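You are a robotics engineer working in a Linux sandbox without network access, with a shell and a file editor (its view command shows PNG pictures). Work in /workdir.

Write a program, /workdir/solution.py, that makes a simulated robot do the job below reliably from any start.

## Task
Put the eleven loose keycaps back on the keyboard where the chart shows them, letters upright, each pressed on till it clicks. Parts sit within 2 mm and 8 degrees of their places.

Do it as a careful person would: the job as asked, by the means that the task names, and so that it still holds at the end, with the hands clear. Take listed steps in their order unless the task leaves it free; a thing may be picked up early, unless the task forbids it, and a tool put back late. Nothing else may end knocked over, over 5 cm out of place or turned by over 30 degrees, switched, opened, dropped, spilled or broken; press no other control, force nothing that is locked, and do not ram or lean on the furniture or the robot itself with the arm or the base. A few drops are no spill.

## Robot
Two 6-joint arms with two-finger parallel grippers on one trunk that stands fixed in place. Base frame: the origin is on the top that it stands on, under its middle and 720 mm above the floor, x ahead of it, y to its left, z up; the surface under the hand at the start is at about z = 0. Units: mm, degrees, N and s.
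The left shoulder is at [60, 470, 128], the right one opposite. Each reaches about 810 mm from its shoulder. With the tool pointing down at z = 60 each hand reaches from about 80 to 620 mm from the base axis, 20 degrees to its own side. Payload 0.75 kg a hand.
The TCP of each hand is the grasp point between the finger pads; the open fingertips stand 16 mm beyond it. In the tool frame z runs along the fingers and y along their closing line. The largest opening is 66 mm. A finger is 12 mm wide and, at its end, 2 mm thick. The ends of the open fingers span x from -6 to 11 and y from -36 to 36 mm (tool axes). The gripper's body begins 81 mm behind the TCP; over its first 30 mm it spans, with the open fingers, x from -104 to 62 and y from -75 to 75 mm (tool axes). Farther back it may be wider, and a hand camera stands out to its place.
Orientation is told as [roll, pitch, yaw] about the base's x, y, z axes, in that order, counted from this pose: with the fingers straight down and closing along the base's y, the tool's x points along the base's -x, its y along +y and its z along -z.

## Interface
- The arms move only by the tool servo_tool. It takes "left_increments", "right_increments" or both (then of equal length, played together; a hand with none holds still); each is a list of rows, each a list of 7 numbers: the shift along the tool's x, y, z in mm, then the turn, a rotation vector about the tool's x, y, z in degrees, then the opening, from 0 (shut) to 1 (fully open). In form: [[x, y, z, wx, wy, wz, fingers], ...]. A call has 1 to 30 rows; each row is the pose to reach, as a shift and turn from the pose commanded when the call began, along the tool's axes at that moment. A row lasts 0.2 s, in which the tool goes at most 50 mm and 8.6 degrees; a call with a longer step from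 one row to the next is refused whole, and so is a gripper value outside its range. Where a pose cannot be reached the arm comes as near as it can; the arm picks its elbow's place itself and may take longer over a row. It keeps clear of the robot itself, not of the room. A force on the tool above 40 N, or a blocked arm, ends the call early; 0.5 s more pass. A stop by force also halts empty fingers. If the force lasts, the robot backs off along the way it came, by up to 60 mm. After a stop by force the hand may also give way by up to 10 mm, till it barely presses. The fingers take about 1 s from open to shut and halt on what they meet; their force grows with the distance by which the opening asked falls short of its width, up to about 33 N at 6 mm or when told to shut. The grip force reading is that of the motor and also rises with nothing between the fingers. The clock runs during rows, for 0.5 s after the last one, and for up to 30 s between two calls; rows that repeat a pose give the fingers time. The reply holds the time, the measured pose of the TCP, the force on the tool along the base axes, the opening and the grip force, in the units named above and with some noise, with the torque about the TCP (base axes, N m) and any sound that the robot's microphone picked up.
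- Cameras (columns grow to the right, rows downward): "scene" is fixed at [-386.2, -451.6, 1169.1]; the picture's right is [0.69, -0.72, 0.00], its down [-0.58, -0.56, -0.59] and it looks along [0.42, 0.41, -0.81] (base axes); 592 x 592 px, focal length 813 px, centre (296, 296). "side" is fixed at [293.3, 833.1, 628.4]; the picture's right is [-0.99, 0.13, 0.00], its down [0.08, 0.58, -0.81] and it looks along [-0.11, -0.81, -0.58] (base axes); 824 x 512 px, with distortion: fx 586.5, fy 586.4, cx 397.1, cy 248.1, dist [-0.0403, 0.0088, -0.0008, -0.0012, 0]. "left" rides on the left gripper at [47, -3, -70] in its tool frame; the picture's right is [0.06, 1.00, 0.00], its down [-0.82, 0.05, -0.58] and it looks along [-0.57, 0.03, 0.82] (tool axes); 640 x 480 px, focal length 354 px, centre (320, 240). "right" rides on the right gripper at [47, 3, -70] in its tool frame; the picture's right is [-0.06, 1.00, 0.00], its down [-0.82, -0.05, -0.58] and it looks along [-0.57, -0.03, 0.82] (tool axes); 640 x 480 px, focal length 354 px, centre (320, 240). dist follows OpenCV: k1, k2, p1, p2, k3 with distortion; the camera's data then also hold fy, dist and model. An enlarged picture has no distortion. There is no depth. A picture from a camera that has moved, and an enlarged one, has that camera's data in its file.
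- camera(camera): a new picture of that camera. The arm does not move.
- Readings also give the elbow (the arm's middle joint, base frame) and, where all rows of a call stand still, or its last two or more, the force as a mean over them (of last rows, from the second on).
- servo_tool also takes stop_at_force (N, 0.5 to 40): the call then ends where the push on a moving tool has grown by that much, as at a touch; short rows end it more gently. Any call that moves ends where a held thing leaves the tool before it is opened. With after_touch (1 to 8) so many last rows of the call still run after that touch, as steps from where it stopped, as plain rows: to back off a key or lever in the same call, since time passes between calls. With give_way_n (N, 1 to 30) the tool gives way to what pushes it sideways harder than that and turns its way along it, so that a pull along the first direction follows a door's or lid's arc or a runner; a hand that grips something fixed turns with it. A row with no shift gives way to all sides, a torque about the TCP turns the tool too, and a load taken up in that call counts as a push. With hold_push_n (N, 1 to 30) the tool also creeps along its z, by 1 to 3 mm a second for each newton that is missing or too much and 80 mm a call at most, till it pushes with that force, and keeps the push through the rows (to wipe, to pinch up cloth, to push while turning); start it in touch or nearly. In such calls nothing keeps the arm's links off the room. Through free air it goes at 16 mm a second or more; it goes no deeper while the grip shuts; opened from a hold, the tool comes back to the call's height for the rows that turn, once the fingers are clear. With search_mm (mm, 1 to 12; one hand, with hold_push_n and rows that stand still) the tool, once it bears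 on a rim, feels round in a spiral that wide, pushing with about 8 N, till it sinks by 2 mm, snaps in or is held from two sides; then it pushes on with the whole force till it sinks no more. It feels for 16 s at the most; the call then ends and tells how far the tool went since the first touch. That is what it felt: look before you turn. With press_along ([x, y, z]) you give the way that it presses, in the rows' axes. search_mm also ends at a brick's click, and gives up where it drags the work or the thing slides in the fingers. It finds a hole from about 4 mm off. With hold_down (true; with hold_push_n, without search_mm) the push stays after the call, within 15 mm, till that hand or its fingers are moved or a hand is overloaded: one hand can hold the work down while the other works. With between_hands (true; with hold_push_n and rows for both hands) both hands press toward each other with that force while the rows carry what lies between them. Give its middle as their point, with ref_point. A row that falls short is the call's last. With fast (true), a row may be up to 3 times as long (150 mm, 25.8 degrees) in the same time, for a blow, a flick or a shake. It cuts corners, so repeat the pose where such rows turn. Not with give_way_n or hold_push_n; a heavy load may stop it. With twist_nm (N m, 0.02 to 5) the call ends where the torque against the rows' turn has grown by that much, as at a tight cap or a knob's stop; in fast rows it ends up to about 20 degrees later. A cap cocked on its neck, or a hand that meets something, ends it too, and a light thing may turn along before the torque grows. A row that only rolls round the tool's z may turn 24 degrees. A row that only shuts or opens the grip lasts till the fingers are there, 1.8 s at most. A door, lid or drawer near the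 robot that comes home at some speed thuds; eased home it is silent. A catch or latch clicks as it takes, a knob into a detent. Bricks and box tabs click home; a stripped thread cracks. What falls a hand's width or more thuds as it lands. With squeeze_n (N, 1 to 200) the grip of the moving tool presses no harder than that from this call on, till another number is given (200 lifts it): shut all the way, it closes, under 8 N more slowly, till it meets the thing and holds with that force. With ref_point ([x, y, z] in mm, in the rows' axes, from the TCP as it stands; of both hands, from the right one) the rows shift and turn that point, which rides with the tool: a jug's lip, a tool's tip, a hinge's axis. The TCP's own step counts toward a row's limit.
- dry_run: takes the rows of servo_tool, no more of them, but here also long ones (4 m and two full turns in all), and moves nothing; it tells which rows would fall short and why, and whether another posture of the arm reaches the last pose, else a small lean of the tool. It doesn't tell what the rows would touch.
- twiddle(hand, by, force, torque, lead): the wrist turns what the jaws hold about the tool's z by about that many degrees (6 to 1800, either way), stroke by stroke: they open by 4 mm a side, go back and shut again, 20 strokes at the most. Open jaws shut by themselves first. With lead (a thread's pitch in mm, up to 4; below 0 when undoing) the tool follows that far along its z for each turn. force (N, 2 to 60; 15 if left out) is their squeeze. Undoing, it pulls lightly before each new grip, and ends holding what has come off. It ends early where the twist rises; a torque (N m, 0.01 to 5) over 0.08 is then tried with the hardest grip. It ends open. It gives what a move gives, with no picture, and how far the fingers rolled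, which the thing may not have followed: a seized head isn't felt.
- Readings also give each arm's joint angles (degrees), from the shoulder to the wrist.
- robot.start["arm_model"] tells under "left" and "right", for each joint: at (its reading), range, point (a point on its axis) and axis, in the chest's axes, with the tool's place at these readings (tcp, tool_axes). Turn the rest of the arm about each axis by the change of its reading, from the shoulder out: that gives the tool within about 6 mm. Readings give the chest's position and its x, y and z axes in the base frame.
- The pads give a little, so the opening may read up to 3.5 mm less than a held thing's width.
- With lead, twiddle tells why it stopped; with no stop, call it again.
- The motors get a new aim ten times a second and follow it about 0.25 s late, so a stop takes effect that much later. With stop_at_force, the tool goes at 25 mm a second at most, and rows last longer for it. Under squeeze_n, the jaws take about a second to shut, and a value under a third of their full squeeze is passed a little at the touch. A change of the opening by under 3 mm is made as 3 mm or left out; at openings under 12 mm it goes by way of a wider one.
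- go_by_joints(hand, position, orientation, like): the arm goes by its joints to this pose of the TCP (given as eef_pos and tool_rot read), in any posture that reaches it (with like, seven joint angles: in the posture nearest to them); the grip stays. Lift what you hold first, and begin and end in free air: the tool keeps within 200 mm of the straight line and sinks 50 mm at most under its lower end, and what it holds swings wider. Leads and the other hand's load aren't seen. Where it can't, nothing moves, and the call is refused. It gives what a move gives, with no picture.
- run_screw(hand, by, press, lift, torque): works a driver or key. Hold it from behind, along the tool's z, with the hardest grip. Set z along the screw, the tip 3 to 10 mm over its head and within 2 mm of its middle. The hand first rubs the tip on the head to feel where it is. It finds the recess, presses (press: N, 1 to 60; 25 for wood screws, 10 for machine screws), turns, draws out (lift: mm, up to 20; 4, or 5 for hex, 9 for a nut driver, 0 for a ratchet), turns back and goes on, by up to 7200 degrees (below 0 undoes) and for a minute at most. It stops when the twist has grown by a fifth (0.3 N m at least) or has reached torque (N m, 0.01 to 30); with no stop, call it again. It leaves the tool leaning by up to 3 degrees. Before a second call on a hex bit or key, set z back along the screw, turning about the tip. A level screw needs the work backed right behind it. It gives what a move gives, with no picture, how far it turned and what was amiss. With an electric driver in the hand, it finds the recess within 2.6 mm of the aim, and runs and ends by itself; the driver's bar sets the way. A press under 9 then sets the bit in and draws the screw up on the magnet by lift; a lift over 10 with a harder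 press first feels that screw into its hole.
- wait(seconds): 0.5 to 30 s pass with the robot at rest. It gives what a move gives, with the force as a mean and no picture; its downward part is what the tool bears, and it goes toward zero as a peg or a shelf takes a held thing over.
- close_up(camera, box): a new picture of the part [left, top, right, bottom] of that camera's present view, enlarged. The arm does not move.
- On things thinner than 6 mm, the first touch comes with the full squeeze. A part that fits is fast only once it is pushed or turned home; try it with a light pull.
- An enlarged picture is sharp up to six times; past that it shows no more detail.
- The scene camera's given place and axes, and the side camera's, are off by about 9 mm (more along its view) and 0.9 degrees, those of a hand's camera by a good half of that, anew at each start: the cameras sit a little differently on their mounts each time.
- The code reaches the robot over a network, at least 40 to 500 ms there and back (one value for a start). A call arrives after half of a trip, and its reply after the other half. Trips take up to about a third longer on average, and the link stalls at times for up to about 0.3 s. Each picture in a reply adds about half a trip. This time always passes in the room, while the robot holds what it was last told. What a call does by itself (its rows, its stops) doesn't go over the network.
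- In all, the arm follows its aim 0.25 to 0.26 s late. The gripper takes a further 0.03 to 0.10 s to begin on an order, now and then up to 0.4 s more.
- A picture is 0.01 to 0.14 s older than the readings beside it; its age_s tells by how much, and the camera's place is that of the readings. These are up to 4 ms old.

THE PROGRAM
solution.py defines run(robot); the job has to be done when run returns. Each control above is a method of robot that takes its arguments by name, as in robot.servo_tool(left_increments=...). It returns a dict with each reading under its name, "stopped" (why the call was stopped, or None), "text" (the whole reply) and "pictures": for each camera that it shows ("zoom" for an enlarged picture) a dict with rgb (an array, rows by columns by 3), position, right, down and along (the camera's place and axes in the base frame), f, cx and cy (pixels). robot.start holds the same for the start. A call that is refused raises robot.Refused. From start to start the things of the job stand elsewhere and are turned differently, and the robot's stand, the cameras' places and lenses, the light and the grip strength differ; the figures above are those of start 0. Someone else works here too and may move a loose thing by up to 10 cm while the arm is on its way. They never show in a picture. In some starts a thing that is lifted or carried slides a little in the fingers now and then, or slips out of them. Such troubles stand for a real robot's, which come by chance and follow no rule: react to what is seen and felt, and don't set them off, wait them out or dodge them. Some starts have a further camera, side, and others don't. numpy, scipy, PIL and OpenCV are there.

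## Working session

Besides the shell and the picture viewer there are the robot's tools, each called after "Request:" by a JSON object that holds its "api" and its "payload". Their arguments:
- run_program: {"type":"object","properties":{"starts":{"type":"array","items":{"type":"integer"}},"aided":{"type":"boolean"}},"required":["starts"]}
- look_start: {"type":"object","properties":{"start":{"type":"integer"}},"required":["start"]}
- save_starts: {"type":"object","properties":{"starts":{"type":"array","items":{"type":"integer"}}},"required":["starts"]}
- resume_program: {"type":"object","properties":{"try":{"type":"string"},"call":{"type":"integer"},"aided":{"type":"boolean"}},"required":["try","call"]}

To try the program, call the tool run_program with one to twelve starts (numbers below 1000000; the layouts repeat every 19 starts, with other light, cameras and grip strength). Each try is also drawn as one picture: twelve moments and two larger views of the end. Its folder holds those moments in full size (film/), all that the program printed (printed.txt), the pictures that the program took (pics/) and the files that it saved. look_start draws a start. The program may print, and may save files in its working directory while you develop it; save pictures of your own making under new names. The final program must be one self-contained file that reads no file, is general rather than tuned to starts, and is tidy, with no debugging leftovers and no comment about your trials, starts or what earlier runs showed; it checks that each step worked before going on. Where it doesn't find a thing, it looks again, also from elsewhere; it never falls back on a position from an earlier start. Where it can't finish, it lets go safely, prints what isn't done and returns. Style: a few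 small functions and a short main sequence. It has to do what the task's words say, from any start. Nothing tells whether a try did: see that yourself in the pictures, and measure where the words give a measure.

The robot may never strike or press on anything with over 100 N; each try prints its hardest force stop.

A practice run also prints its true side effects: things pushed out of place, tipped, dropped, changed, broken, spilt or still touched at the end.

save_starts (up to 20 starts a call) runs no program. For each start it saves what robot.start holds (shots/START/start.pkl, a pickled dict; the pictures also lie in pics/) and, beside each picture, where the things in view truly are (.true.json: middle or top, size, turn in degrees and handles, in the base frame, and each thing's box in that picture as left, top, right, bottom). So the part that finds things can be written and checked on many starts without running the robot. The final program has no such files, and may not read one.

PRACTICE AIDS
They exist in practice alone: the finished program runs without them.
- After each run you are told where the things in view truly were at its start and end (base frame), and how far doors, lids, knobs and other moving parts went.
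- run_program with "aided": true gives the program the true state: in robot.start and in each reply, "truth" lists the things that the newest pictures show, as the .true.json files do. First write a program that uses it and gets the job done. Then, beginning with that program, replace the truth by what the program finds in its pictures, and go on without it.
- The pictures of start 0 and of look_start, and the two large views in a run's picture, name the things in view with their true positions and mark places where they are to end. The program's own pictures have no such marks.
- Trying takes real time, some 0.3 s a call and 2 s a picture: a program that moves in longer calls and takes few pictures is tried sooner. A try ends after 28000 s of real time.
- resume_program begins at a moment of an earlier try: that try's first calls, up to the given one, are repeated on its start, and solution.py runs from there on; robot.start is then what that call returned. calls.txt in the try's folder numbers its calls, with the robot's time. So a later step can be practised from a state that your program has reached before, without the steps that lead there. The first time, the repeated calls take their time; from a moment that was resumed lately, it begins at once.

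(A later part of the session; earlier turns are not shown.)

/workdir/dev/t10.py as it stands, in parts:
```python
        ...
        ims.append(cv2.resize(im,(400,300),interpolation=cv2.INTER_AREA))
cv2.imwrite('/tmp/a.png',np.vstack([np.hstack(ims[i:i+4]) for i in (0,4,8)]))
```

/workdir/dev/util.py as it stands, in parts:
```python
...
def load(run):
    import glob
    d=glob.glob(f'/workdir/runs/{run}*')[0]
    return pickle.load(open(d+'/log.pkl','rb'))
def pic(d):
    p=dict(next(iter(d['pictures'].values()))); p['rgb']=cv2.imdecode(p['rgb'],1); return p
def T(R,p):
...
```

```bash
cd /workdir/runs/011*; tail -n +121 out.txt | grep -v '^ *\[' ; cd /workdir/dev; cat > show.py <<'E'
import util,sys,cv2,numpy as np
# show.py run cols width idx...  (the last picture at or before each log index)
L=util.load(sys.argv[1]); cols,w=int(sys.argv[2]),int(sys.argv[3]); ims=[]
for i in map(int,sys.argv[4:]):
    i=min(i,len(L)-1)
    while not L[i][2]['pictures']: i-=1
    im=cv2.resize(util.pic(L[i][2])['rgb'][...,::-1],(w,w*3//4),interpolation=cv2.INTER_AREA); cv2.putText(im,str(i),(4,16),0,.6,(0,255,0),2); ims.append(im)
while len(ims)%cols: ims.append(ims[0]*0)
cv2.imwrite('/tmp/a.png',np.vstack([np.hstack(ims[i:i+cols]) for i in range(0,len(ims),cols)]))
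E
python3 show.py 011 3 480 $(grep TROUBLE ../runs/011*/out.txt | awk '{print $NF-1}')
```

```text
cap F [289.59 -241.9 1.03 0.04 -0.04 -64.61] [1. 0.85]
relay right [220. 30. 0. 0. 0. -90.]
down True [-0.57 -0.24 -0.36 0.08 0.12 0.05] -0.24 [-1.09 1.37]
held [0.05 -0.56 0.11 -0.06 0.05 -0.15] [-1.11 1.39] 14.5
direct left 90.0
down True [-0.5 -0.28 -0.17 0.11 0.09 -0.22] 0.4 [-1.11 1.36]
held [-0.05 -0.24 0.07 0.02 -0. 0.05] [-1.08 1.39] 14.5
kb 12 2 [-0.05 -0.22 0.21 -0.03 0.09 0.13]
held [-0.04 -0.15 -0.17 0.02 -0.01 0.07] [-1.11 1.45] 14.5
try 3.2 True [-1.68 -2.43 6.39 0.2 -0.04 0.18]
cap Y [337.64 -148.39 0.1 0.02 -0.03 -106.34] [1. 0.37]
relay right [220. 30. 0. 0. 0. -90.]
down True [0.5 0.11 0.71 0.09 0.03 0.18] -0.18 [-1.18 1.31]
held [-0.11 -0.06 0.07 0.26 -0.09 -0.18] [-1.14 1.26] 15.5
direct left 90.0
TROUBLE the cap is not where it was 445
cap C [346.89 -262.41 0.19 -0.02 -0.02 88.72] [1. 0.74]
relay right [220. 30. 0. 0. 0. -90.]
down True [-0.73 0.26 -0.17 0.01 0.17 -0.16] -0.44 [-1.26 1.35]
TROUBLE the cap has slipped 464
cap B [179.39 -145.96 1.52 -0.01 -0.01 127.82] [1. 0.81]
direct right -0.0
down True [0.78 0.85 0.4 -0.23 -0.03 -0.13] 0.0 [-1.06 1.27]
held [1.31 -0.01 1.85 0.21 0.07 0.55] [-1.04 1.31] 16.0
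kb 10 2 [-1.47 0.65 -0.06 -0.14 0.18 0.33]
held [1.36 -0.04 1.8 0.21 0.07 0.33] [-1.02 1.31] 16.0
try 3.2 True [0.22 3.53 6.44 0.02 -0.17 -0.11]
kb 9 2 [0.11 -0.43 -0.05 0.15 0.05 0.03]
held [1.4 -0.02 1.69 0.19 0.04 0.17] [-1.07 1.38] 16.0
try 2.6 True [0.05 2.53 6.03 -0.14 -0.32 -0.38]
kb 9 2 [0.02 0.17 -0.1 0.03 -0.03 -0.04]
held [1.46 -0.06 1.57 0.17 0. -0.09] [-1. 1.3] 15.8
try 2.1 True [-0.27 1.96 5.95 -0.01 -0.17 -0.06]
kb 10 2 [-0. 0.08 0.21 -0.15 0.05 0.06]
held [1.37 -0.06 1.36 0.16 -0.01 -0.22] [-1.04 1.28] 15.8
try 1.6 True [0.2 1.45 5.86 -0.18 -0.06 -0.1 ]
cap C [345.99 -263.34 -0.14 -0.02 -0.02 88.74] [1. 0.71]
relay right [220. 30. 0. 0. 0. -90.]
down True [-0.38 0.14 0.13 0.01 -0.12 0.23] -0.21 [-1.26 1.35]
TROUBLE the cap has slipped 573
cap C [346.46 -261.45 0.2 -0.02 -0.02 86.76] [1. 0.72]
relay right [220. 30. 0. 0. 0. -90.]
down True [0.42 0.46 0.79 -0.08 0.01 0.28] -0.2 [-1.27 1.34]
held [0.02 -0.74 0.05 -0.01 0.29 -0.44] [-1.29 1.38] 14.5
direct left 90.0
TROUBLE the cap is not where it was 607
```

View /tmp/a.png

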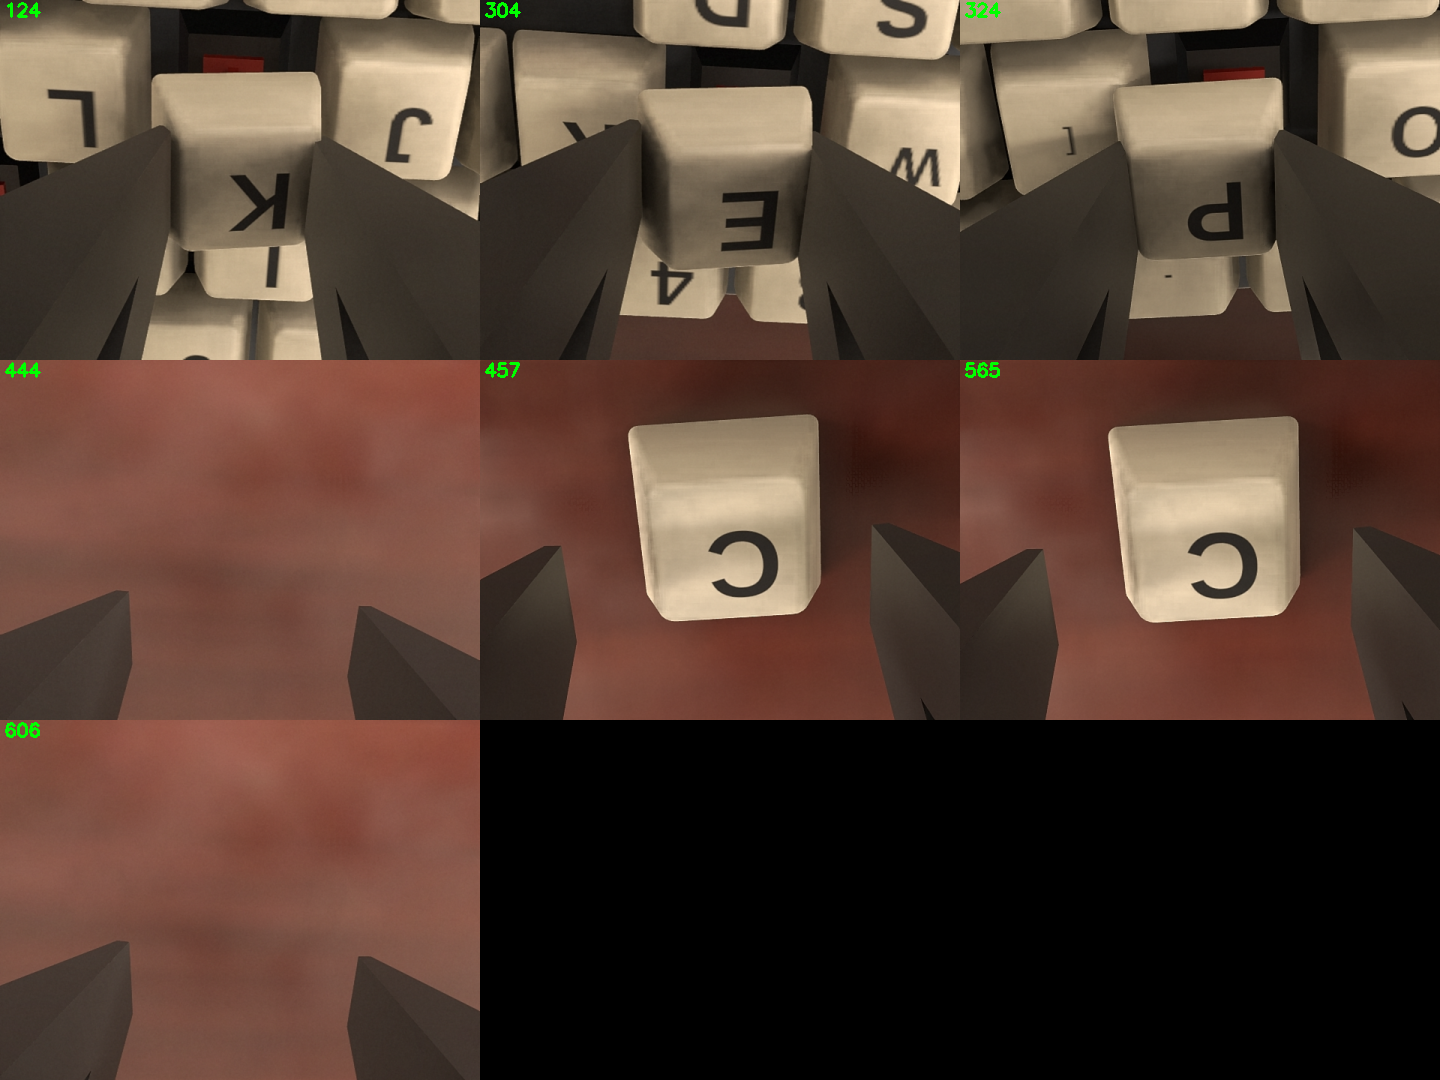

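```bash
cd /workdir; ls; ls dev; wc -l dev/*.py; cat dev/mk.sh
```

```text
dev
pics
runs
shots
solution.py
start0
a_geom.py
b_view.py
base.py
c1.py
c2.py
c_find.py
core0.py
d_arm.py
dbg.py
e1.py
e_room.py
f1.py
f2.py
f_look.py
g_job.py
h1.py
j1.py
j2.py
j3.py
j4.py
j5.py
kb1.py
kb2.py
kb3.py
lay.py
leg.py
m1.py
mk.sh
mont.py
old
plot.py
rec.py
show.py
t1.py
t10.py
t11.py
t2.py
t3.py
t4.py
t5.py
t6.py
t7.py
t8.py
t9.py
util.py
vis0.py
vis1.py
x1.py
x2.py
x3.py
x4.py
    92 dev/a_geom.py
   152 dev/b_view.py
    34 dev/base.py
    43 dev/c1.py
    18 dev/c2.py
   196 dev/c_find.py
    96 dev/core0.py
   150 dev/d_arm.py
     3 dev/dbg.py
    23 dev/e1.py
    86 dev/e_room.py
     9 dev/f1.py
    50 dev/f2.py
   104 dev/f_look.py
   178 dev/g_job.py
    20 dev/h1.py
    10 dev/j1.py
     9 dev/j2.py
     9 dev/j3.py
    16 dev/j4.py
    27 dev/j5.py
    54 dev/kb1.py
    33 dev/kb2.py
    43 dev/kb3.py
    10 dev/lay.py
    19 dev/leg.py
    15 dev/m1.py
    15 dev/mont.py
    15 dev/plot.py
    22 dev/rec.py
     9 dev/show.py
    13 dev/t1.py
    10 dev/t10.py
    21 dev/t11.py
    11 dev/t2.py
    10 dev/t3.py
    16 dev/t4.py
    11 dev/t5.py
     8 dev/t6.py
    10 dev/t7.py
    17 dev/t8.py
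    15 dev/t9.py
    49 dev/util.py
    46 dev/vis0.py
    78 dev/vis1.py
    24 dev/x1.py
    16 dev/x2.py
    49 dev/x3.py
    41 dev/x4.py
  2005 total
cd /workdir/dev; cat a_geom.py b_view.py c_find.py d_arm.py e_room.py f_look.py g_job.py dbg.py rec.py > ../solution.py; python3 -m pyflakes ../solution.py 2>/dev/null; python3 -c "import ast;ast.parse(open('../solution.py').read())"
```

```bash
cd /workdir/dev; cat a_geom.py b_view.py
```

```text
from collections import namedtuple
from itertools import product

import cv2
import numpy as np
from numpy.linalg import inv, norm
from scipy.ndimage import map_coordinates
from scipy.optimize import least_squares, linear_sum_assignment
from scipy.spatial.transform import Rotation


class Trouble(Exception):
    """A step did not work."""


# ---------------------------------------------------------------- poses

def pose(shift=(0, 0, 0), turn=(0, 0, 0)):
    """A 4 x 4 pose from a shift in mm and a rotation vector in degrees."""
    m = np.eye(4)
    m[:3, :3] = cv2.Rodrigues(np.radians(np.array(turn, float)))[0]
    m[:3, 3] = shift
    return m


def parts(m):
    """The shift and the rotation vector of a pose, as six numbers."""
    return np.r_[m[:3, 3], Rotation.from_matrix(m[:3, :3]).as_rotvec(degrees=True)]


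def frame(axes, origin):
    return pose(origin, Rotation.from_matrix(np.transpose(axes)).as_rotvec(degrees=True))


def carry(m, points):
    return np.asarray(points, float) @ m[:3, :3].T + m[:3, 3]


def nudged(m, change):
    return m @ pose(change[:3], change[3:6])


def heading(m):
    """How far a pose is turned about the vertical, judged by its y axis."""
    return np.degrees(np.arctan2(-m[0, 1], m[1, 1]))


def flat(place, yaw=0.0):
    """The pose of a thing that lies on the table."""
    return pose([place[0], place[1], 0], (0, 0, yaw))


DOWN = pose(turn=(0, 180, 0))
WORLD = np.eye(4)


def hand_at(place, yaw=0.0, lean=0.0, back=0.0):
    """A tool pose that points at a place from some way back, down or leaning about the closing line."""
    return pose(place, (0, 0, yaw)) @ pose(turn=(0, -lean, 0)) @ DOWN @ pose([0, 0, -back])


def lifted(m, height):
    return pose([0, 0, height]) @ m


# ---------------------------------------------------------------- shapes

def ring(half, radius, z):
    """The outline of a square with round corners."""
    angle = np.radians(np.add.outer([0, 90, 180, 270], np.linspace(0, 90, 4))).ravel()
    corner = np.repeat([[1, 1], [-1, 1], [-1, -1], [1, -1]], 4, axis=0) * (half - radius)
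    return np.c_[corner + radius * np.c_[np.cos(angle), np.sin(angle)], np.full(16, z)]


# A cap's frame is in the middle of its rim, with y toward the top of its letter.
CAP = np.r_[ring(9.1, 1.0, 0), ring(7.3, 1.55, 9.15)]
CAP_HEIGHT = 9.5
LEGEND = np.array([-1.34, 1.39, CAP_HEIGHT])

# The places of the digit and letter keys, in key widths from the middle of the keyboard.
GRID = np.array([[first + i - 7.5, 2 - row, 0] for row, (first, count)
                 in enumerate([(1.5, 10), (2, 10), (2.25, 9), (2.75, 7)]) for i in range(count)])
# The keyboard's frame is level with the rims of its caps; the chart's frame is on its face.
SEATS, SEAT_HEIGHT = 19.05 * GRID, 22.25
SLIDER = np.array([0, 0, -0.25])
CELLS = GRID * [26.8, 29.1, 0]
CHART_FACE = pose([0, 0, 76.6], (60, 0, 0))

# The outline of a finger as the hand's camera sees it, in the tool frame with the jaws shut.
TIP = 16.0
FINGER = np.array([[14.1, 24.8, -34], [5.03, 1.44, TIP], [5.03, -0.12, TIP],
                   [-5.03, -0.12, TIP], [-22.5, 4.7, -34]])


# ---------------------------------------------------------------- pictures

class View:
    """A picture and the pose of its camera."""

    def __init__(self, picture, camera=None):
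        self.rgb = picture["rgb"].astype(np.float32)
        self.grey = self.rgb.mean(2)
        self.size = np.array(self.grey.shape[::-1])
        self.f, self.centre = picture["f"], np.array([picture["cx"], picture["cy"]]) - 0.5
        told = frame([picture[k] for k in ("right", "down", "along")], picture["position"])
        self.camera = told if camera is None else camera
        self.smooth = cv2.GaussianBlur(self.rgb, (0, 0), 0.8)
        self.slopes = np.gradient(cv2.GaussianBlur(np.log(self.grey + 20), (0, 0), 1.5), axis=(1, 0))

    def project(self, thing, points):
        p = carry(inv(self.camera) @ thing, points)
        return p[..., :2] / np.maximum(p[..., 2:], 1) * self.f + self.centre

    def onto(self, thing, pixels, z):
        """Where pixels lie on the plane at height z of a thing's frame."""
        camera = inv(thing) @ self.camera
        slopes = (np.reshape(pixels, (-1, 2)) - self.centre) / self.f
        rays = np.c_[slopes, np.ones(len(slopes))] @ camera[:3, :3].T
        return camera[:3, 3] + rays * ((z - camera[2, 3]) / np.minimum(rays[:, 2], -1e-3))[:, None]

    def scale(self, thing):
        """Pixels per mm at a thing."""
        return self.f / max((inv(self.camera) @ thing)[2, 3], 30)

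    def shows(self, pixels, margin=3):
        return ((pixels >= margin) & (pixels < self.size - 1 - margin)).all(-1)

    def slide(self, thing, point, pixels, nearer=0.0):
        """The thing moved so that its point shows some pixels farther on and lies nearer."""
        p = carry(inv(self.camera) @ thing, point)
        goal = np.r_[p[:2] / p[2] + np.asarray(pixels) / self.f, 1] * (p[2] - nearer)
        return pose(self.camera[:3, :3] @ (goal - p)) @ thing


def legends(view, stroke, faintest=0.22):
    """The hulls, in pixels, of the dark marks that lie wholly on a light ground."""
    size = int(stroke) | 1
    grey = cv2.GaussianBlur(view.grey, (0, 0), 0.6)
    ground = cv2.morphologyEx(grey, cv2.MORPH_CLOSE, np.ones((size, size)))
    ink = 1 - grey / np.maximum(ground, 1)
    count, labels, stats, _ = cv2.connectedComponentsWithStats(np.uint8((ink > faintest) & (ground > 70)))
    found = []
    for i in range(1, count):
        x, y, w, h, area = stats[i]
        if area < 8 or max(w, h) > 6 * size or not view.shows(np.array([[x, y], [x + w, y + h]])).all():
            continue
        box = np.s_[y - 3:y + h + 3, x - 3:x + w + 3]
        near = cv2.dilate(np.uint8(labels[box] == i), np.ones((3, 3)))
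        rim = grey[box][cv2.dilate(near, np.ones((3, 3))) > near]
        if rim.min() > 0.6 * np.median(rim):
            fine = cv2.resize(ink[box] * near, None, fx=5, fy=5, interpolation=cv2.INTER_CUBIC)
            hull = cv2.convexHull(cv2.findNonZero(np.uint8(fine > 0.45 * fine.max())))[:, 0]
            found.append((hull - 2) / 5 + (x - 3, y - 3))
    return found


def mark_boxes(view, hulls, thing, z, least, most):
    """The middles and sizes of those marks on a plane of a thing that are of a given size."""
    if not hulls:
        return np.zeros((0, 3)), np.zeros((0, 3))
    points, firsts = view.onto(thing, np.concatenate(hulls), z), np.cumsum([0] + [len(h) for h in hulls[:-1]])
    low, high = np.minimum.reduceat(points, firsts), np.maximum.reduceat(points, firsts)
    fit = ((high - low).max(1) > least) & ((high - low).max(1) < most)
    return (low + high)[fit] / 2, (high - low)[fit]


def glyph(view, thing, middle, size):
    """The ink of a letter, upright and at one size, as a unit vector."""
    steps = np.linspace(-0.7, 0.7, 96) * size.max()
    x, y = view.project(thing, middle + np.stack([*np.meshgrid(steps, -steps), np.zeros((96, 96))], -1)).T
    grey = map_coordinates(view.grey, [y.T, x.T], order=1, mode="nearest")
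    ink = 1 - grey / np.maximum(cv2.morphologyEx(grey, cv2.MORPH_CLOSE, np.ones((31, 31))), 1)
    ink = cv2.GaussianBlur(ink, (0, 0), 2.5)[2::4, 2::4]
    return (ink - ink.mean()).ravel() / (norm(ink - ink.mean()) + 1e-9)


def strew(corners, step):
    """Points along a line of 3-D corners, and the way the line runs at each."""
    legs = np.diff(corners, axis=0)
    ends = np.r_[0, np.cumsum(norm(legs, axis=1))]
    at = np.arange(step / 2, ends[-1], step)
    leg = np.searchsorted(ends, at) - 1
    ways = legs[leg] / norm(legs[leg], axis=1)[:, None]
    return corners[leg] + ways * (at - ends[leg])[:, None], ways


def normals(view, thing, points, ways):
    """The pixels of an outline, and the way across it at each."""
    pixels = view.project(thing, points)
    along = view.project(thing, points + 0.1 * ways) - pixels
    return pixels, along[:, ::-1] * [1, -1] / (norm(along, axis=1)[:, None] + 1e-9)


def find_edges(view, pixels, across, reach):
    """For each pixel, how far across the sharpest change of colour lies, and how sharp it is."""
    steps = np.arange(-reach - 2, reach + 2.01, 0.5)
    x, y = (pixels[:, None] + steps[:, None] * across[:, None]).transpose(2, 0, 1)
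    colours = [map_coordinates(view.smooth[..., c], [y, x], order=1, mode="nearest") for c in range(3)]
    change = 2 * norm(np.diff(colours, axis=2), axis=0)
    middle = steps[1:] - 0.25
    peak = (change * np.exp(-0.5 * (middle / (reach + 1)) ** 2))[:, 4:-4].argmax(1) + 4
    top = change[np.arange(len(peak)), peak]
    weight = np.maximum(change - top[:, None] / 2, 0) * (abs(middle - middle[peak][:, None]) < 3)
    return weight @ middle / (weight.sum(1) + 1e-9), top


def best_shift(view, thing, outline, reach, sign):
    """The shift in pixels that lays an outline best on the picture's edges, and its score."""
    pixels, across = normals(view, thing, *outline)
    pad = int(reach) + 1
    gx, gy = (np.pad(g, pad) for g in view.slopes)
    strength = np.hypot(gx, gy) + 0.025
    score = np.zeros((2 * pad + 1, 2 * pad + 1), np.float32)
    seen = view.shows(pixels, 0)
    for (x, y), (nx, ny) in zip(np.round(pixels[seen]).astype(int), across[seen] * sign):
        box = np.s_[y:y + 2 * pad + 1, x:x + 2 * pad + 1]
        slope = gx[box] * nx + gy[box] * ny
        score += np.maximum(slope, -0.6 * slope) / strength[box]
    y, x = np.unravel_index(score.argmax(), score.shape)
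    return np.array([x, y]) - pad, score.max() / len(pixels)


def fit_outline(view, guess, outline, slack, reaches, hidden=None):
    """Moves a thing till its outline lies on the picture's edges; also tells what share of it does."""
    change, scale = np.zeros(6), view.scale(guess)
    for reach in reaches:
        thing = nudged(guess, change)
        points, ways = outline(thing)
        pixels, across = normals(view, thing, points, ways)
        seen = view.shows(pixels)
        if hidden is not None:
            seen[seen] = hidden[pixels[seen, 1].astype(int), pixels[seen, 0].astype(int)] == 0
        if seen.sum() < 20:
            return guess, 0.0
        points, pixels, across = points[seen], pixels[seen], across[seen]
        offset, strength = find_edges(view, pixels, across, reach)
        moved = [view.project(nudged(guess, change + d), points) - pixels for d in 0.01 * np.eye(6)]
        slopes, step = (100 * np.array(moved) * across).sum(2).T, np.zeros(6)
        for _ in range(5):
            weight = np.minimum(strength / 12, 1) ** 2 / (1 + ((slopes @ step - offset) / max(0.6, reach / 4)) ** 2)
            weighted, prior = slopes.T * weight * 8 / len(points) / (0.04 * scale) ** 2, np.array(slack) ** -2.0
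            step = np.linalg.solve(weighted @ slopes + np.diag(prior), weighted @ offset - prior * change)
        change = change + step
    return nudged(guess, change), np.mean((abs(slopes @ step - offset) < max(1.3, 0.15 * scale)) & (strength > 3))
```

```bash
cd /workdir/dev; cat c_find.py
```

```text
# ---------------------------------------------------------------- fingers

def fingers(gap):
    return [(FINGER + [0, gap / 2, 0]) * [1, side, 1] for side in (1, -1)]


def finger_mask(view, tool, gap, margin):
    """The part of a picture that the fingers cover, widened by some mm."""
    mask = np.zeros(view.grey.shape, np.uint8)
    for finger in fingers(gap):
        corners = view.project(tool, finger)
        corners[[0, -1]] += 3 * (corners[[0, -1]] - corners[[1, -2]])
        cv2.fillPoly(mask, [np.int32(corners)], 1)
    size = 2 * int(margin * view.scale(tool)) + 1
    return cv2.dilate(mask, np.ones((size, size)))


def find_fingers(view, tool, gap):
    """The true pose of the tool in a picture of its own camera, and how well its fingers fit."""
    one, other = fingers(gap)
    points, ways = map(np.concatenate, zip(strew(one, 0.7), strew(other[::-1], 0.7)))
    points, ways = points[points[:, 2] > -12], ways[points[:, 2] > -12]
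    tries = [view.slide(tool, [0, 0, TIP], (0, 0), nearer) for nearer in range(-30, 31, 2)]
    shifts, scores = zip(*[best_shift(view, t, (points[::4], ways[::4]), 70, -1) for t in tries])
    best = np.argmax(scores)
    guess = view.slide(tries[best], [0, 0, TIP], shifts[best])
    return fit_outline(view, guess, lambda _: (points, ways), [9, 9, 9, 0.4, 0.1, 0.4], [7, 4, 2, 2])


# ---------------------------------------------------------------- keyboard and chart

# A grid of keys in a picture: its pose, the keys with a letter, those with a bare slider,
# and whether no other way of laying the grid fits nearly as well.
Sight = namedtuple("Sight", "pose lettered bare sure")


def nearest(places, model, within):
    """Pairs of a place and a point of the model that lie within some distance of each other."""
    if len(places) == 0:
        return np.zeros((2, 0), int)
    gaps = norm(places[:, None] - model, axis=2)
    best = gaps.argmin(0)
    paired = np.flatnonzero(gaps[best, range(len(model))] < within)
    return best[paired], paired


def key_places(view, thing, marks):
    """Where the keys lie that these marks are on; a mark is its pixel and its offset from the key."""
    return view.onto(thing, marks[:, :2], marks[:, 4]) - marks[:, 2:]


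def vote(view, guesses, marks_on, model, reach):
    """The guesses, each shifted so that many marks fall on keys, the best first."""
    found, bins = [], np.arange(-reach - 1, reach + 2, 2)
    for guess in guesses:
        shifts = (key_places(view, guess, marks_on(guess)) - model[:, None]).reshape(-1, 3)
        votes = cv2.GaussianBlur(np.histogram2d(shifts[:, 0], shifts[:, 1], bins=(bins, bins))[0], (0, 0), 1.2,
                                 borderType=cv2.BORDER_CONSTANT)
        found.append((votes.max(), guess @ flat(bins[list(np.unravel_index(votes.argmax(), votes.shape))] + 1)))
    return [thing for _, thing in sorted(found, key=lambda f: -f[0])]


def fit_grid(view, guess, marks_on, model):
    """Refines the pose of a grid of keys by the marks on them."""
    thing, change = guess, np.zeros(6)
    for within in (5, 4, 2.5, 1.2, 1.0):
        marks = marks_on(thing)
        seen, keys = nearest(key_places(view, thing, marks), model, within)
        if len(keys) < 6:
            return None
        marks = marks[seen]
        weight = np.where(marks[:, 4:] < 0, 0.4, 1)

        def miss(v):
            return (view.project(nudged(guess, v), model[keys] + marks[:, 2:]) - marks[:, :2]) * weight

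        change = least_squares(lambda v: np.r_[miss(v).ravel(), v / [200, 200, 30, 3, 3, 30]], change,
                               loss="soft_l1", f_scale=0.5).x
        thing = nudged(guess, change)
    return Sight(thing, set(keys[marks[:, 4] >= 0].tolist()), set(keys[marks[:, 4] < 0].tolist()), False)


def search_grid(view, guesses, marks_on, model):
    """As fit_grid, from guesses that may be far off."""
    fits = [fit_grid(view, guess, marks_on, model) for guess in vote(view, guesses, marks_on, model, 200)[:4]]
    if not any(fits):
        return None
    thing = max(filter(None, fits), key=lambda fit: len(fit.lettered | fit.bare)).pose
    places = key_places(view, thing, marks_on(thing))
    steps = np.unique(np.round(model[:, None] - model, 3).reshape(-1, 3), axis=0)
    counts = np.array([len(nearest(places - step, model, 1.5)[1]) for step in steps])
    first, second = np.argsort(-counts)[:2]
    fit = fit_grid(view, thing @ pose(steps[first]), marks_on, model)
    return fit and fit._replace(sure=counts[first] >= max(counts[second] + 2, 24))


def marks_at(view, thing, points, offset):
    return np.c_[view.project(thing, points), np.tile(offset, (len(points), 1))]


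def red_spots(view):
    """The hulls, in pixels, of the bright red patches."""
    red = view.smooth[..., 0] - view.smooth[..., 1:].mean(2)
    mask = np.uint8((red > 25) & (red > 0.48 * view.smooth[..., 0]))
    outlines = cv2.findContours(mask, cv2.RETR_LIST, cv2.CHAIN_APPROX_SIMPLE)[0]
    return [cv2.convexHull(o)[:, 0] for o in outlines if 6 < cv2.contourArea(o) < 5000]


def find_keyboard(view, board, wide=False):
    """Finds the keyboard within half a key of a guess, or anywhere if the search is wide."""
    hulls, spots = legends(view, max(7, 2.6 * view.f / (view.camera[2, 3] - SEAT_HEIGHT))), red_spots(view)

    def marks_on(thing):
        letters, heights = mark_boxes(view, hulls, thing, CAP_HEIGHT, 4.2, 8.3)
        sliders, sizes = mark_boxes(view, spots, thing, SLIDER[2], 4.5, 9.2)
        return np.r_[marks_at(view, thing, letters[heights[:, 1] > 4.2], LEGEND),
                     marks_at(view, thing, sliders[sizes[:, :2].min(1) > 4.2], SLIDER)]

    if not wide:
        return fit_grid(view, vote(view, [board], marks_on, SEATS, 9)[0], marks_on, SEATS)
    guesses = [lifted(board @ flat((0, 0), turn), z) for turn in range(-36, 37, 3) for z in range(-30, 31, 15)]
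    return search_grid(view, guesses, marks_on, SEATS)


def find_chart(view, board):
    """Finds the chart that stands behind the keyboard; also gives the glyph that it shows for each key."""
    behind = [flat(carry(board, [0, back, 0]), heading(board) + turn) @ CHART_FACE
              for back in range(90, 400, 15) for turn in range(-28, 29, 4)]
    hulls = legends(view, max(7, 5 * view.scale(behind[0])), 0.35)

    def marks_on(thing):
        letters, sizes = mark_boxes(view, hulls, thing, 0, 9, 20)
        return marks_at(view, thing, letters[(sizes[:, 0] > 7) & (sizes[:, 1] > 9)], np.zeros(3))

    sight = search_grid(view, behind, marks_on, CELLS)
    if not sight:
        return None, {}
    middles, sizes = mark_boxes(view, hulls, sight.pose, 0, 9, 20)
    return sight, {key: glyph(view, sight.pose, middles[i], sizes[i]) for i, key in zip(*nearest(middles, CELLS, 3))}


# ---------------------------------------------------------------- caps

def cap_outline(view, cap, step=0.5):
    hull = cv2.convexHull(np.float32(view.project(cap, CAP)), returnPoints=False)[:, 0]
    return strew(CAP[np.r_[hull, hull[0]]], step)


def find_legend(view, hulls, cap, within):
    """The middle and the size, in a cap's frame, of the letter that is nearest to the cap; or None."""
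    middles, sizes = mark_boxes(view, hulls, cap, CAP_HEIGHT, 4.0, 9.5)
    gaps = norm(middles[:, :2], axis=1)
    return (middles[gaps.argmin()], sizes[gaps.argmin()]) if (gaps < within).any() else None


# A cap in a picture: its pose, the middle of its letter in its own frame, and that letter's glyph.
Cap = namedtuple("Cap", "pose legend glyph")


def find_cap(view, guess, within, legend=None, hidden=None):
    """Finds a cap, letter up, within some mm of a guess; its turn is known if its legend is given."""
    hulls, scale = legends(view, 2.6 * view.scale(guess)), view.scale(guess)
    letter = find_legend(view, hulls, guess, within + 2)
    if letter is None:
        return None
    cap = guess @ pose(letter[0] - ([0, 0, CAP_HEIGHT] if legend is None else legend))
    if legend is None:
        tries = [cap @ flat((0, 0), turn) for turn in range(0, 90, 6)]
        shifts, scores = zip(*[best_shift(view, t, cap_outline(view, t, 2), 3 * scale, -1) for t in tries])
        cap = view.slide(tries[np.argmax(scores)], [0, 0, 0], shifts[np.argmax(scores)])
    reaches = np.maximum(np.array([0.9, 0.6, 0.35, 0.25]) * scale, 2)
    cap, quality = fit_outline(view, cap, lambda c: cap_outline(view, c), [9, 9, 9, 0.1, 0.1, 9], reaches, hidden)
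    letter = find_legend(view, hulls, cap, 3)
    if quality < 0.6 or letter is None:
        return None
    cap = max((cap @ flat((0, 0), turn) for turn in (0, 90, 180, 270)),
              key=lambda c: carry(inv(cap) @ c, LEGEND) @ letter[0])
    letter = find_legend(view, hulls, cap, 3)
    return letter and Cap(cap, letter[0], glyph(view, cap, *letter))


def light_spots(view, hidden):
    """The places on the table of light patches as large as a cap."""
    steps = np.arange(-320, 321, 2)
    places = np.stack([*np.meshgrid(steps + view.camera[0, 3], steps + view.camera[1, 3]), np.full((321, 321), 5)], -1)
    pixels = view.project(WORLD, places).astype(np.float32)
    green = cv2.remap(view.smooth[..., 1], pixels, None, cv2.INTER_LINEAR, borderMode=cv2.BORDER_REPLICATE)
    green, middle = cv2.GaussianBlur(green, (0, 0), 1), cv2.GaussianBlur(green, (0, 0), 2.5)
    around = [np.roll(green, (round(10 * np.sin(a)), round(10 * np.cos(a))), (0, 1)) for a in np.arange(16) * np.pi / 8]
    score = (middle + 10) / (np.sort(around, axis=0)[-3] + 10)
    free = cv2.remap(1 - hidden, pixels, None, cv2.INTER_NEAREST) > 0
    peak = (middle == cv2.dilate(middle, np.ones((11, 11)))) & free & view.shows(pixels, 6) & (score > 1.4)
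    peak &= norm(places - view.camera[:3, 3], axis=2) < 1.5 * view.camera[2, 3]
    return places[peak]
```

```bash
cd /workdir/dev; cat d_arm.py e_room.py
```

```text
# ---------------------------------------------------------------- arms

JOINTS = [0, 1, 3, 4, 5, 6]
PLAY = np.array([0, 1.2, 0.2, 0, 0.15, 0])
OPEN = 66.0
# How far off may be: each joint's zero, the arm's foot, and the middle of the fingertips from the TCP.
DOUBT = np.r_[2, 1, 1, 4, 3, 2, 12, 12, 8, 0.6, 0.6, 0.1, 2, 1.5, 1.5, 0.6, 0.6, 0.1]
USUAL = np.r_[np.zeros(12), 3, np.zeros(5)]


class Arm:
    """An arm with its hand and camera; it learns how far its readings are off."""

    def __init__(self, robot, side):
        self.robot, self.side, self.sign = robot, side, 1 if side == "left" else -1
        start, model = robot.start, robot.start["arm_model"][side]
        self.zero, self.points, self.axes, self.range = (
            np.array(model[k], float)[JOINTS] for k in ("at", "point", "axis", "range"))
        self.axes /= norm(self.axes, axis=1)[:, None]
        self.chest = frame(start["chest axes"], start["chest position"])
        self.end = frame(model["tool_axes"], model["tcp"])
        self.errors, self.sightings, self.heard = USUAL, [], ""
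        self.take(start)
        self.aim, self.way, self.opening = self.q.copy(), np.zeros(6), OPEN
        self.lens = View(start["pictures"][side])
        self.told_mount = inv(self.chain(self.q)[0]) @ self.lens.camera
        self.mount = inv(self.tool) @ self.lens.camera

    def chain(self, q):
        """The tool's pose as it is read at these joint angles, and its Jacobian."""
        m, axes, points = self.chest, [], []
        for axis, point, angle in zip(self.axes, self.points, q - self.zero):
            axes.append(m[:3, :3] @ axis)
            points.append(carry(m, point))
            joint = pose(turn=axis * angle)
            joint[:3, 3] = point - joint[:3, :3] @ point
            m = m @ joint
        m = m @ self.end
        return m, np.vstack([np.radians(np.cross(axes, m[:3, 3] - np.array(points))).T, np.transpose(axes)])

    def unchain(self, read, q):
        for _ in range(30):
            m, jacobian = self.chain(q)
            miss = np.r_[read[:3, 3] - m[:3, 3], parts(read @ inv(m))[3:]]
            if norm(miss) < 1e-2:
                return q
            step = np.linalg.solve(jacobian.T @ jacobian + 1e-5 * np.eye(6), jacobian.T @ miss)
            q = q + step * min(1, 25 / abs(step).max())
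        return None

    def true(self, q, errors=None):
        e = self.errors if errors is None else errors
        return nudged(nudged(WORLD, e[6:12]) @ self.chain(q + e[:6])[0], e[12:])

    @property
    def tool(self):
        return self.true(self.q)

    def solve(self, goal):
        """The joint angles for a true pose of the tool, or None if it is out of reach."""
        e = self.errors
        read = inv(nudged(WORLD, e[6:12])) @ goal @ inv(nudged(WORLD, e[12:]))
        x, y, _ = read[:3, 3] - 200 * read[:3, 2] - self.points[0]
        waist = -np.degrees(np.arctan2(y, x)) * self.sign
        q = self.unchain(read, np.array([waist, 10, 80, 0, 90, waist + self.sign * heading(read)]))
        if q is None:
            return None
        q = (q - e[:6] + 180) % 360 - 180
        return q if (q > self.range[:, 0] + 4).all() and (q < self.range[:, 1] - 4).all() else None

    def take(self, reply):
        self.reply, side = reply, self.side
        turn = Rotation.from_euler("xyz", reply[side + "_tool_rot"], degrees=True).as_rotvec(degrees=True)
        q = np.array(reply[side + "_joint angles"])[JOINTS]
        self.q = self.unchain(pose(reply[side + "_eef_pos"], turn) @ DOWN, q)
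        self.gap, self.force = reply[side + "_finger_gap"], np.array(reply[side + "_ft_force"])
        self.heard += str(reply.get("heard", ""))

    def play(self, path, **options):
        """Leads the motors' aim through a list of joint angles."""
        for first in range(0, len(path), 30):
            piece, back = path[first:first + 30], inv(self.chain(self.aim)[0])
            rows = [parts(back @ self.chain(q)[0]).tolist() + [self.opening / OPEN] for q in piece]
            self.take(self.robot.servo_tool(**{self.side + "_increments": rows}, **options))
            moved = piece[-1] - (piece[-2] if len(piece) > 1 and (piece[-2] != piece[-1]).any() else self.aim)
            self.way = np.where(abs(moved) > 1e-6, np.sign(moved), self.way)
            self.aim = piece[-1]
            if self.reply["stopped"]:
                self.aim, self.way = self.q.copy(), np.zeros(6)
                break

    def glide(self, *stops, mm=35):
        path = [self.aim]
        for q in stops:
            step = parts(inv(self.chain(path[-1])[0]) @ self.chain(q)[0])
            count = int(max(norm(step[:3]) / mm, norm(step[3:]) / 7, abs(q - path[-1]).max() / 6)) + 1
            path += list(np.linspace(path[-1], q, count + 1)[1:])
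        self.play(path[1:])

    def step(self, goal, **options):
        """One short move toward a pose, which makes up for the joints' friction."""
        change = self.solve(goal) - self.q
        way = np.where(abs(change) > 0.15 * PLAY, np.sign(change), self.way)
        aim = self.aim + change + (way - self.way) * PLAY / 2
        count = int(abs(aim - self.aim).max() / 1.5) + 1
        self.play(list(np.linspace(self.aim, aim, count + 1)[1:]), **options)
        self.way = way

    def settle(self, goal, within=0.5, tries=10):
        for _ in range(tries):
            if (abs(parts(inv(goal) @ self.tool)) < np.r_[within * np.array([1, 1, 1.5]), 1, 1, 1.5]).all():
                return True
            self.step(goal)
        return False

    def grip(self, opening, **options):
        self.opening = opening
        self.play([self.aim], **options)

    def look(self, thing=None, span=40):
        """A picture of the hand's camera, enlarged to some mm round a thing if one is given."""
        if thing is None:
            picture = self.robot.camera(camera=self.side)["pictures"][self.side]
        else:
            self.lens.camera = self.tool @ self.mount
            half = np.clip(span / 2 * self.lens.scale(thing), 40, 238) * np.array([4 / 3, 1])
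            middle = np.clip(self.lens.project(thing, [0, 0, 5]), half, self.lens.size - half)
            box = np.round(np.r_[middle - half, middle + half]).astype(int).tolist()
            picture = self.robot.close_up(camera=self.side, box=box)["pictures"]["zoom"]
        view = View(picture)
        self.q = self.unchain(view.camera @ inv(self.told_mount), self.q)
        view.camera = self.tool @ self.mount
        return view


def calibrate(arms, board):
    """Fits the arms' errors and the keyboard's pose to all the sightings of the keyboard."""
    def miss(v):
        keyboard, terms = board @ flat(v[:2], v[2]), []
        for arm, errors in zip(arms, v[3:].reshape(len(arms), -1)):
            terms += [parts(inv(arm.true(q, errors) @ arm.mount @ seen) @ keyboard) / [0.7, 0.7, 0.7, 0.3, 0.3, 0.3]
                      for q, seen in arm.sightings] + [(errors - USUAL) / DOUBT]
        return np.concatenate(terms)

    v = least_squares(miss, np.concatenate([np.zeros(3)] + [arm.errors for arm in arms])).x
    for arm, errors in zip(arms, v[3:].reshape(len(arms), -1)):
        arm.errors = errors
    return board @ flat(v[:2], v[2])


# ---------------------------------------------------------------- clearance

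def block(low, high):
    """Points that fill a box."""
    return np.stack(np.meshgrid(*[np.linspace(a, b, int((b - a) / 16) + 2) for a, b in zip(low, high)]), -1).reshape(-1, 3)


# The hand behind its fingers, in the tool frame: rail, bracket, camera and wrist.
HAND = np.concatenate([block((-28, -76, -105), (28, 76, -60)), block((-106, -26, -138), (0, 26, -85)),
                       block((0, -14, -105), (64, 14, -68)), block((-32, -32, -230), (32, 32, -105))])
ABOVE_KEYS = 80


class Room:
    """The arms, and what is known of the things round them."""

    def __init__(self, robot):
        self.arms = [Arm(robot, side) for side in ("left", "right")]
        self.working = list(self.arms)
        self.board = self.chart = None
        self.bare, self.glyphs, self.spots = set(), {}, []

    def distance(self, points):
        """How far each point is from the trunk, the keyboard and the chart with its prop."""
        gaps = [norm(points[:, :2], axis=1) - 45]
        if self.board is not None:
            gaps.append((abs(carry(inv(self.board), points)) - [149, 54, CAP_HEIGHT]).max(1))
        if self.chart is not None:
            x, y, z = carry(inv(self.chart), points).T
            gaps.append(np.max([abs(x) - 211, z, 0.68 * y - 0.73 * z - 80, points[:, 2] - 180], axis=0))
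        return np.min(gaps, axis=0)

    def clearance(self, tool, opening):
        back = np.linspace(0, 76, 7)
        finger = np.c_[np.minimum(6 + 0.36 * back, 27), opening / 2 + np.minimum(2 + 0.47 * back, 30), TIP - back]
        points = carry(tool, np.concatenate([HAND] + [finger * [x, y, 1] for x in (-1, 0, 1) for y in (-1, 1)]))
        return min(self.distance(points).min(), points[:len(HAND), 2].min())

    def in_sight(self, view, place):
        return self.distance(np.linspace(place, view.camera[:3, 3], 80)).min() > 3

    def reaches(self, arm, tool, opening):
        """Whether a hand can come down to a pose."""
        return (self.clearance(tool, opening) > 6 and arm.solve(lifted(tool, 50)) is not None
                and arm.solve(tool) is not None)

    def viewpoint(self, arm, place, yaw, back):
        """A pose that shows a place beside the fingers, leaning as far as the arm's reach asks; or None."""
        outward = np.subtract(place, arm.points[0])[:2]
        axis = np.array([outward[1], -outward[0], 0]) / norm(outward)
        for lean in (0, 10, 20, 30, 40):
            tool = pose(place, axis * lean) @ hand_at([0, 0, 0], yaw, 0, back) @ pose([0.21 * back - 32, 0, 0])
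            if arm.solve(tool) is not None and arm.solve(lifted(tool, 30)) is not None:
                return tool if self.clearance(tool, arm.opening) > 20 else None

    def passable(self, arm, stops):
        for i, (a, b) in enumerate(zip(stops, stops[1:])):
            gaps = [self.clearance(arm.true(q), arm.opening) for q in np.linspace(a, b, int(abs(b - a).max() / 3) + 2)]
            if min(gaps) < min(17, gaps[0], gaps[-1]) - 2 or (i > 0 and gaps[0] < 6 and abs(a - stops[-1]).max() > 0.1):
                return False
        return True

    def travel(self, arm, goal):
        """Takes a hand to a pose by a way that is clear."""
        def raised(m, height):
            return lifted(m, max(height - m[2, 3], 0))

        for other in [a for a in self.working if a is not arm]:
            self.park(other)
        self.working, here = [arm], arm.tool
        routes = [[raised(here, z), raised(goal, z), goal] for z in (ABOVE_KEYS, 130, 190, 240)]
        routes += [[raised(here, z), hand_at([x, y * arm.sign, top], heading(like)), raised(goal, z), goal]
                   for z, top in ((ABOVE_KEYS, ABOVE_KEYS), (ABOVE_KEYS, 230), (0, ABOVE_KEYS))
                   for x, y in ((250, 300), (380, 380), (170, 150)) for like in (here, goal)]
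        for route in routes:
            stops = [arm.solve(m) for m in route]
            if all(q is not None for q in stops) and self.passable(arm, [arm.q] + stops):
                return arm.glide(*stops)
        raise Trouble(f"the {arm.side} hand has no clear way to {goal[:3, 3].round()}")

    def park(self, arm):
        others, self.working = [a for a in self.working if a is not arm], []
        self.travel(arm, hand_at([230, 420 * arm.sign, 250]))
        self.working = others
```

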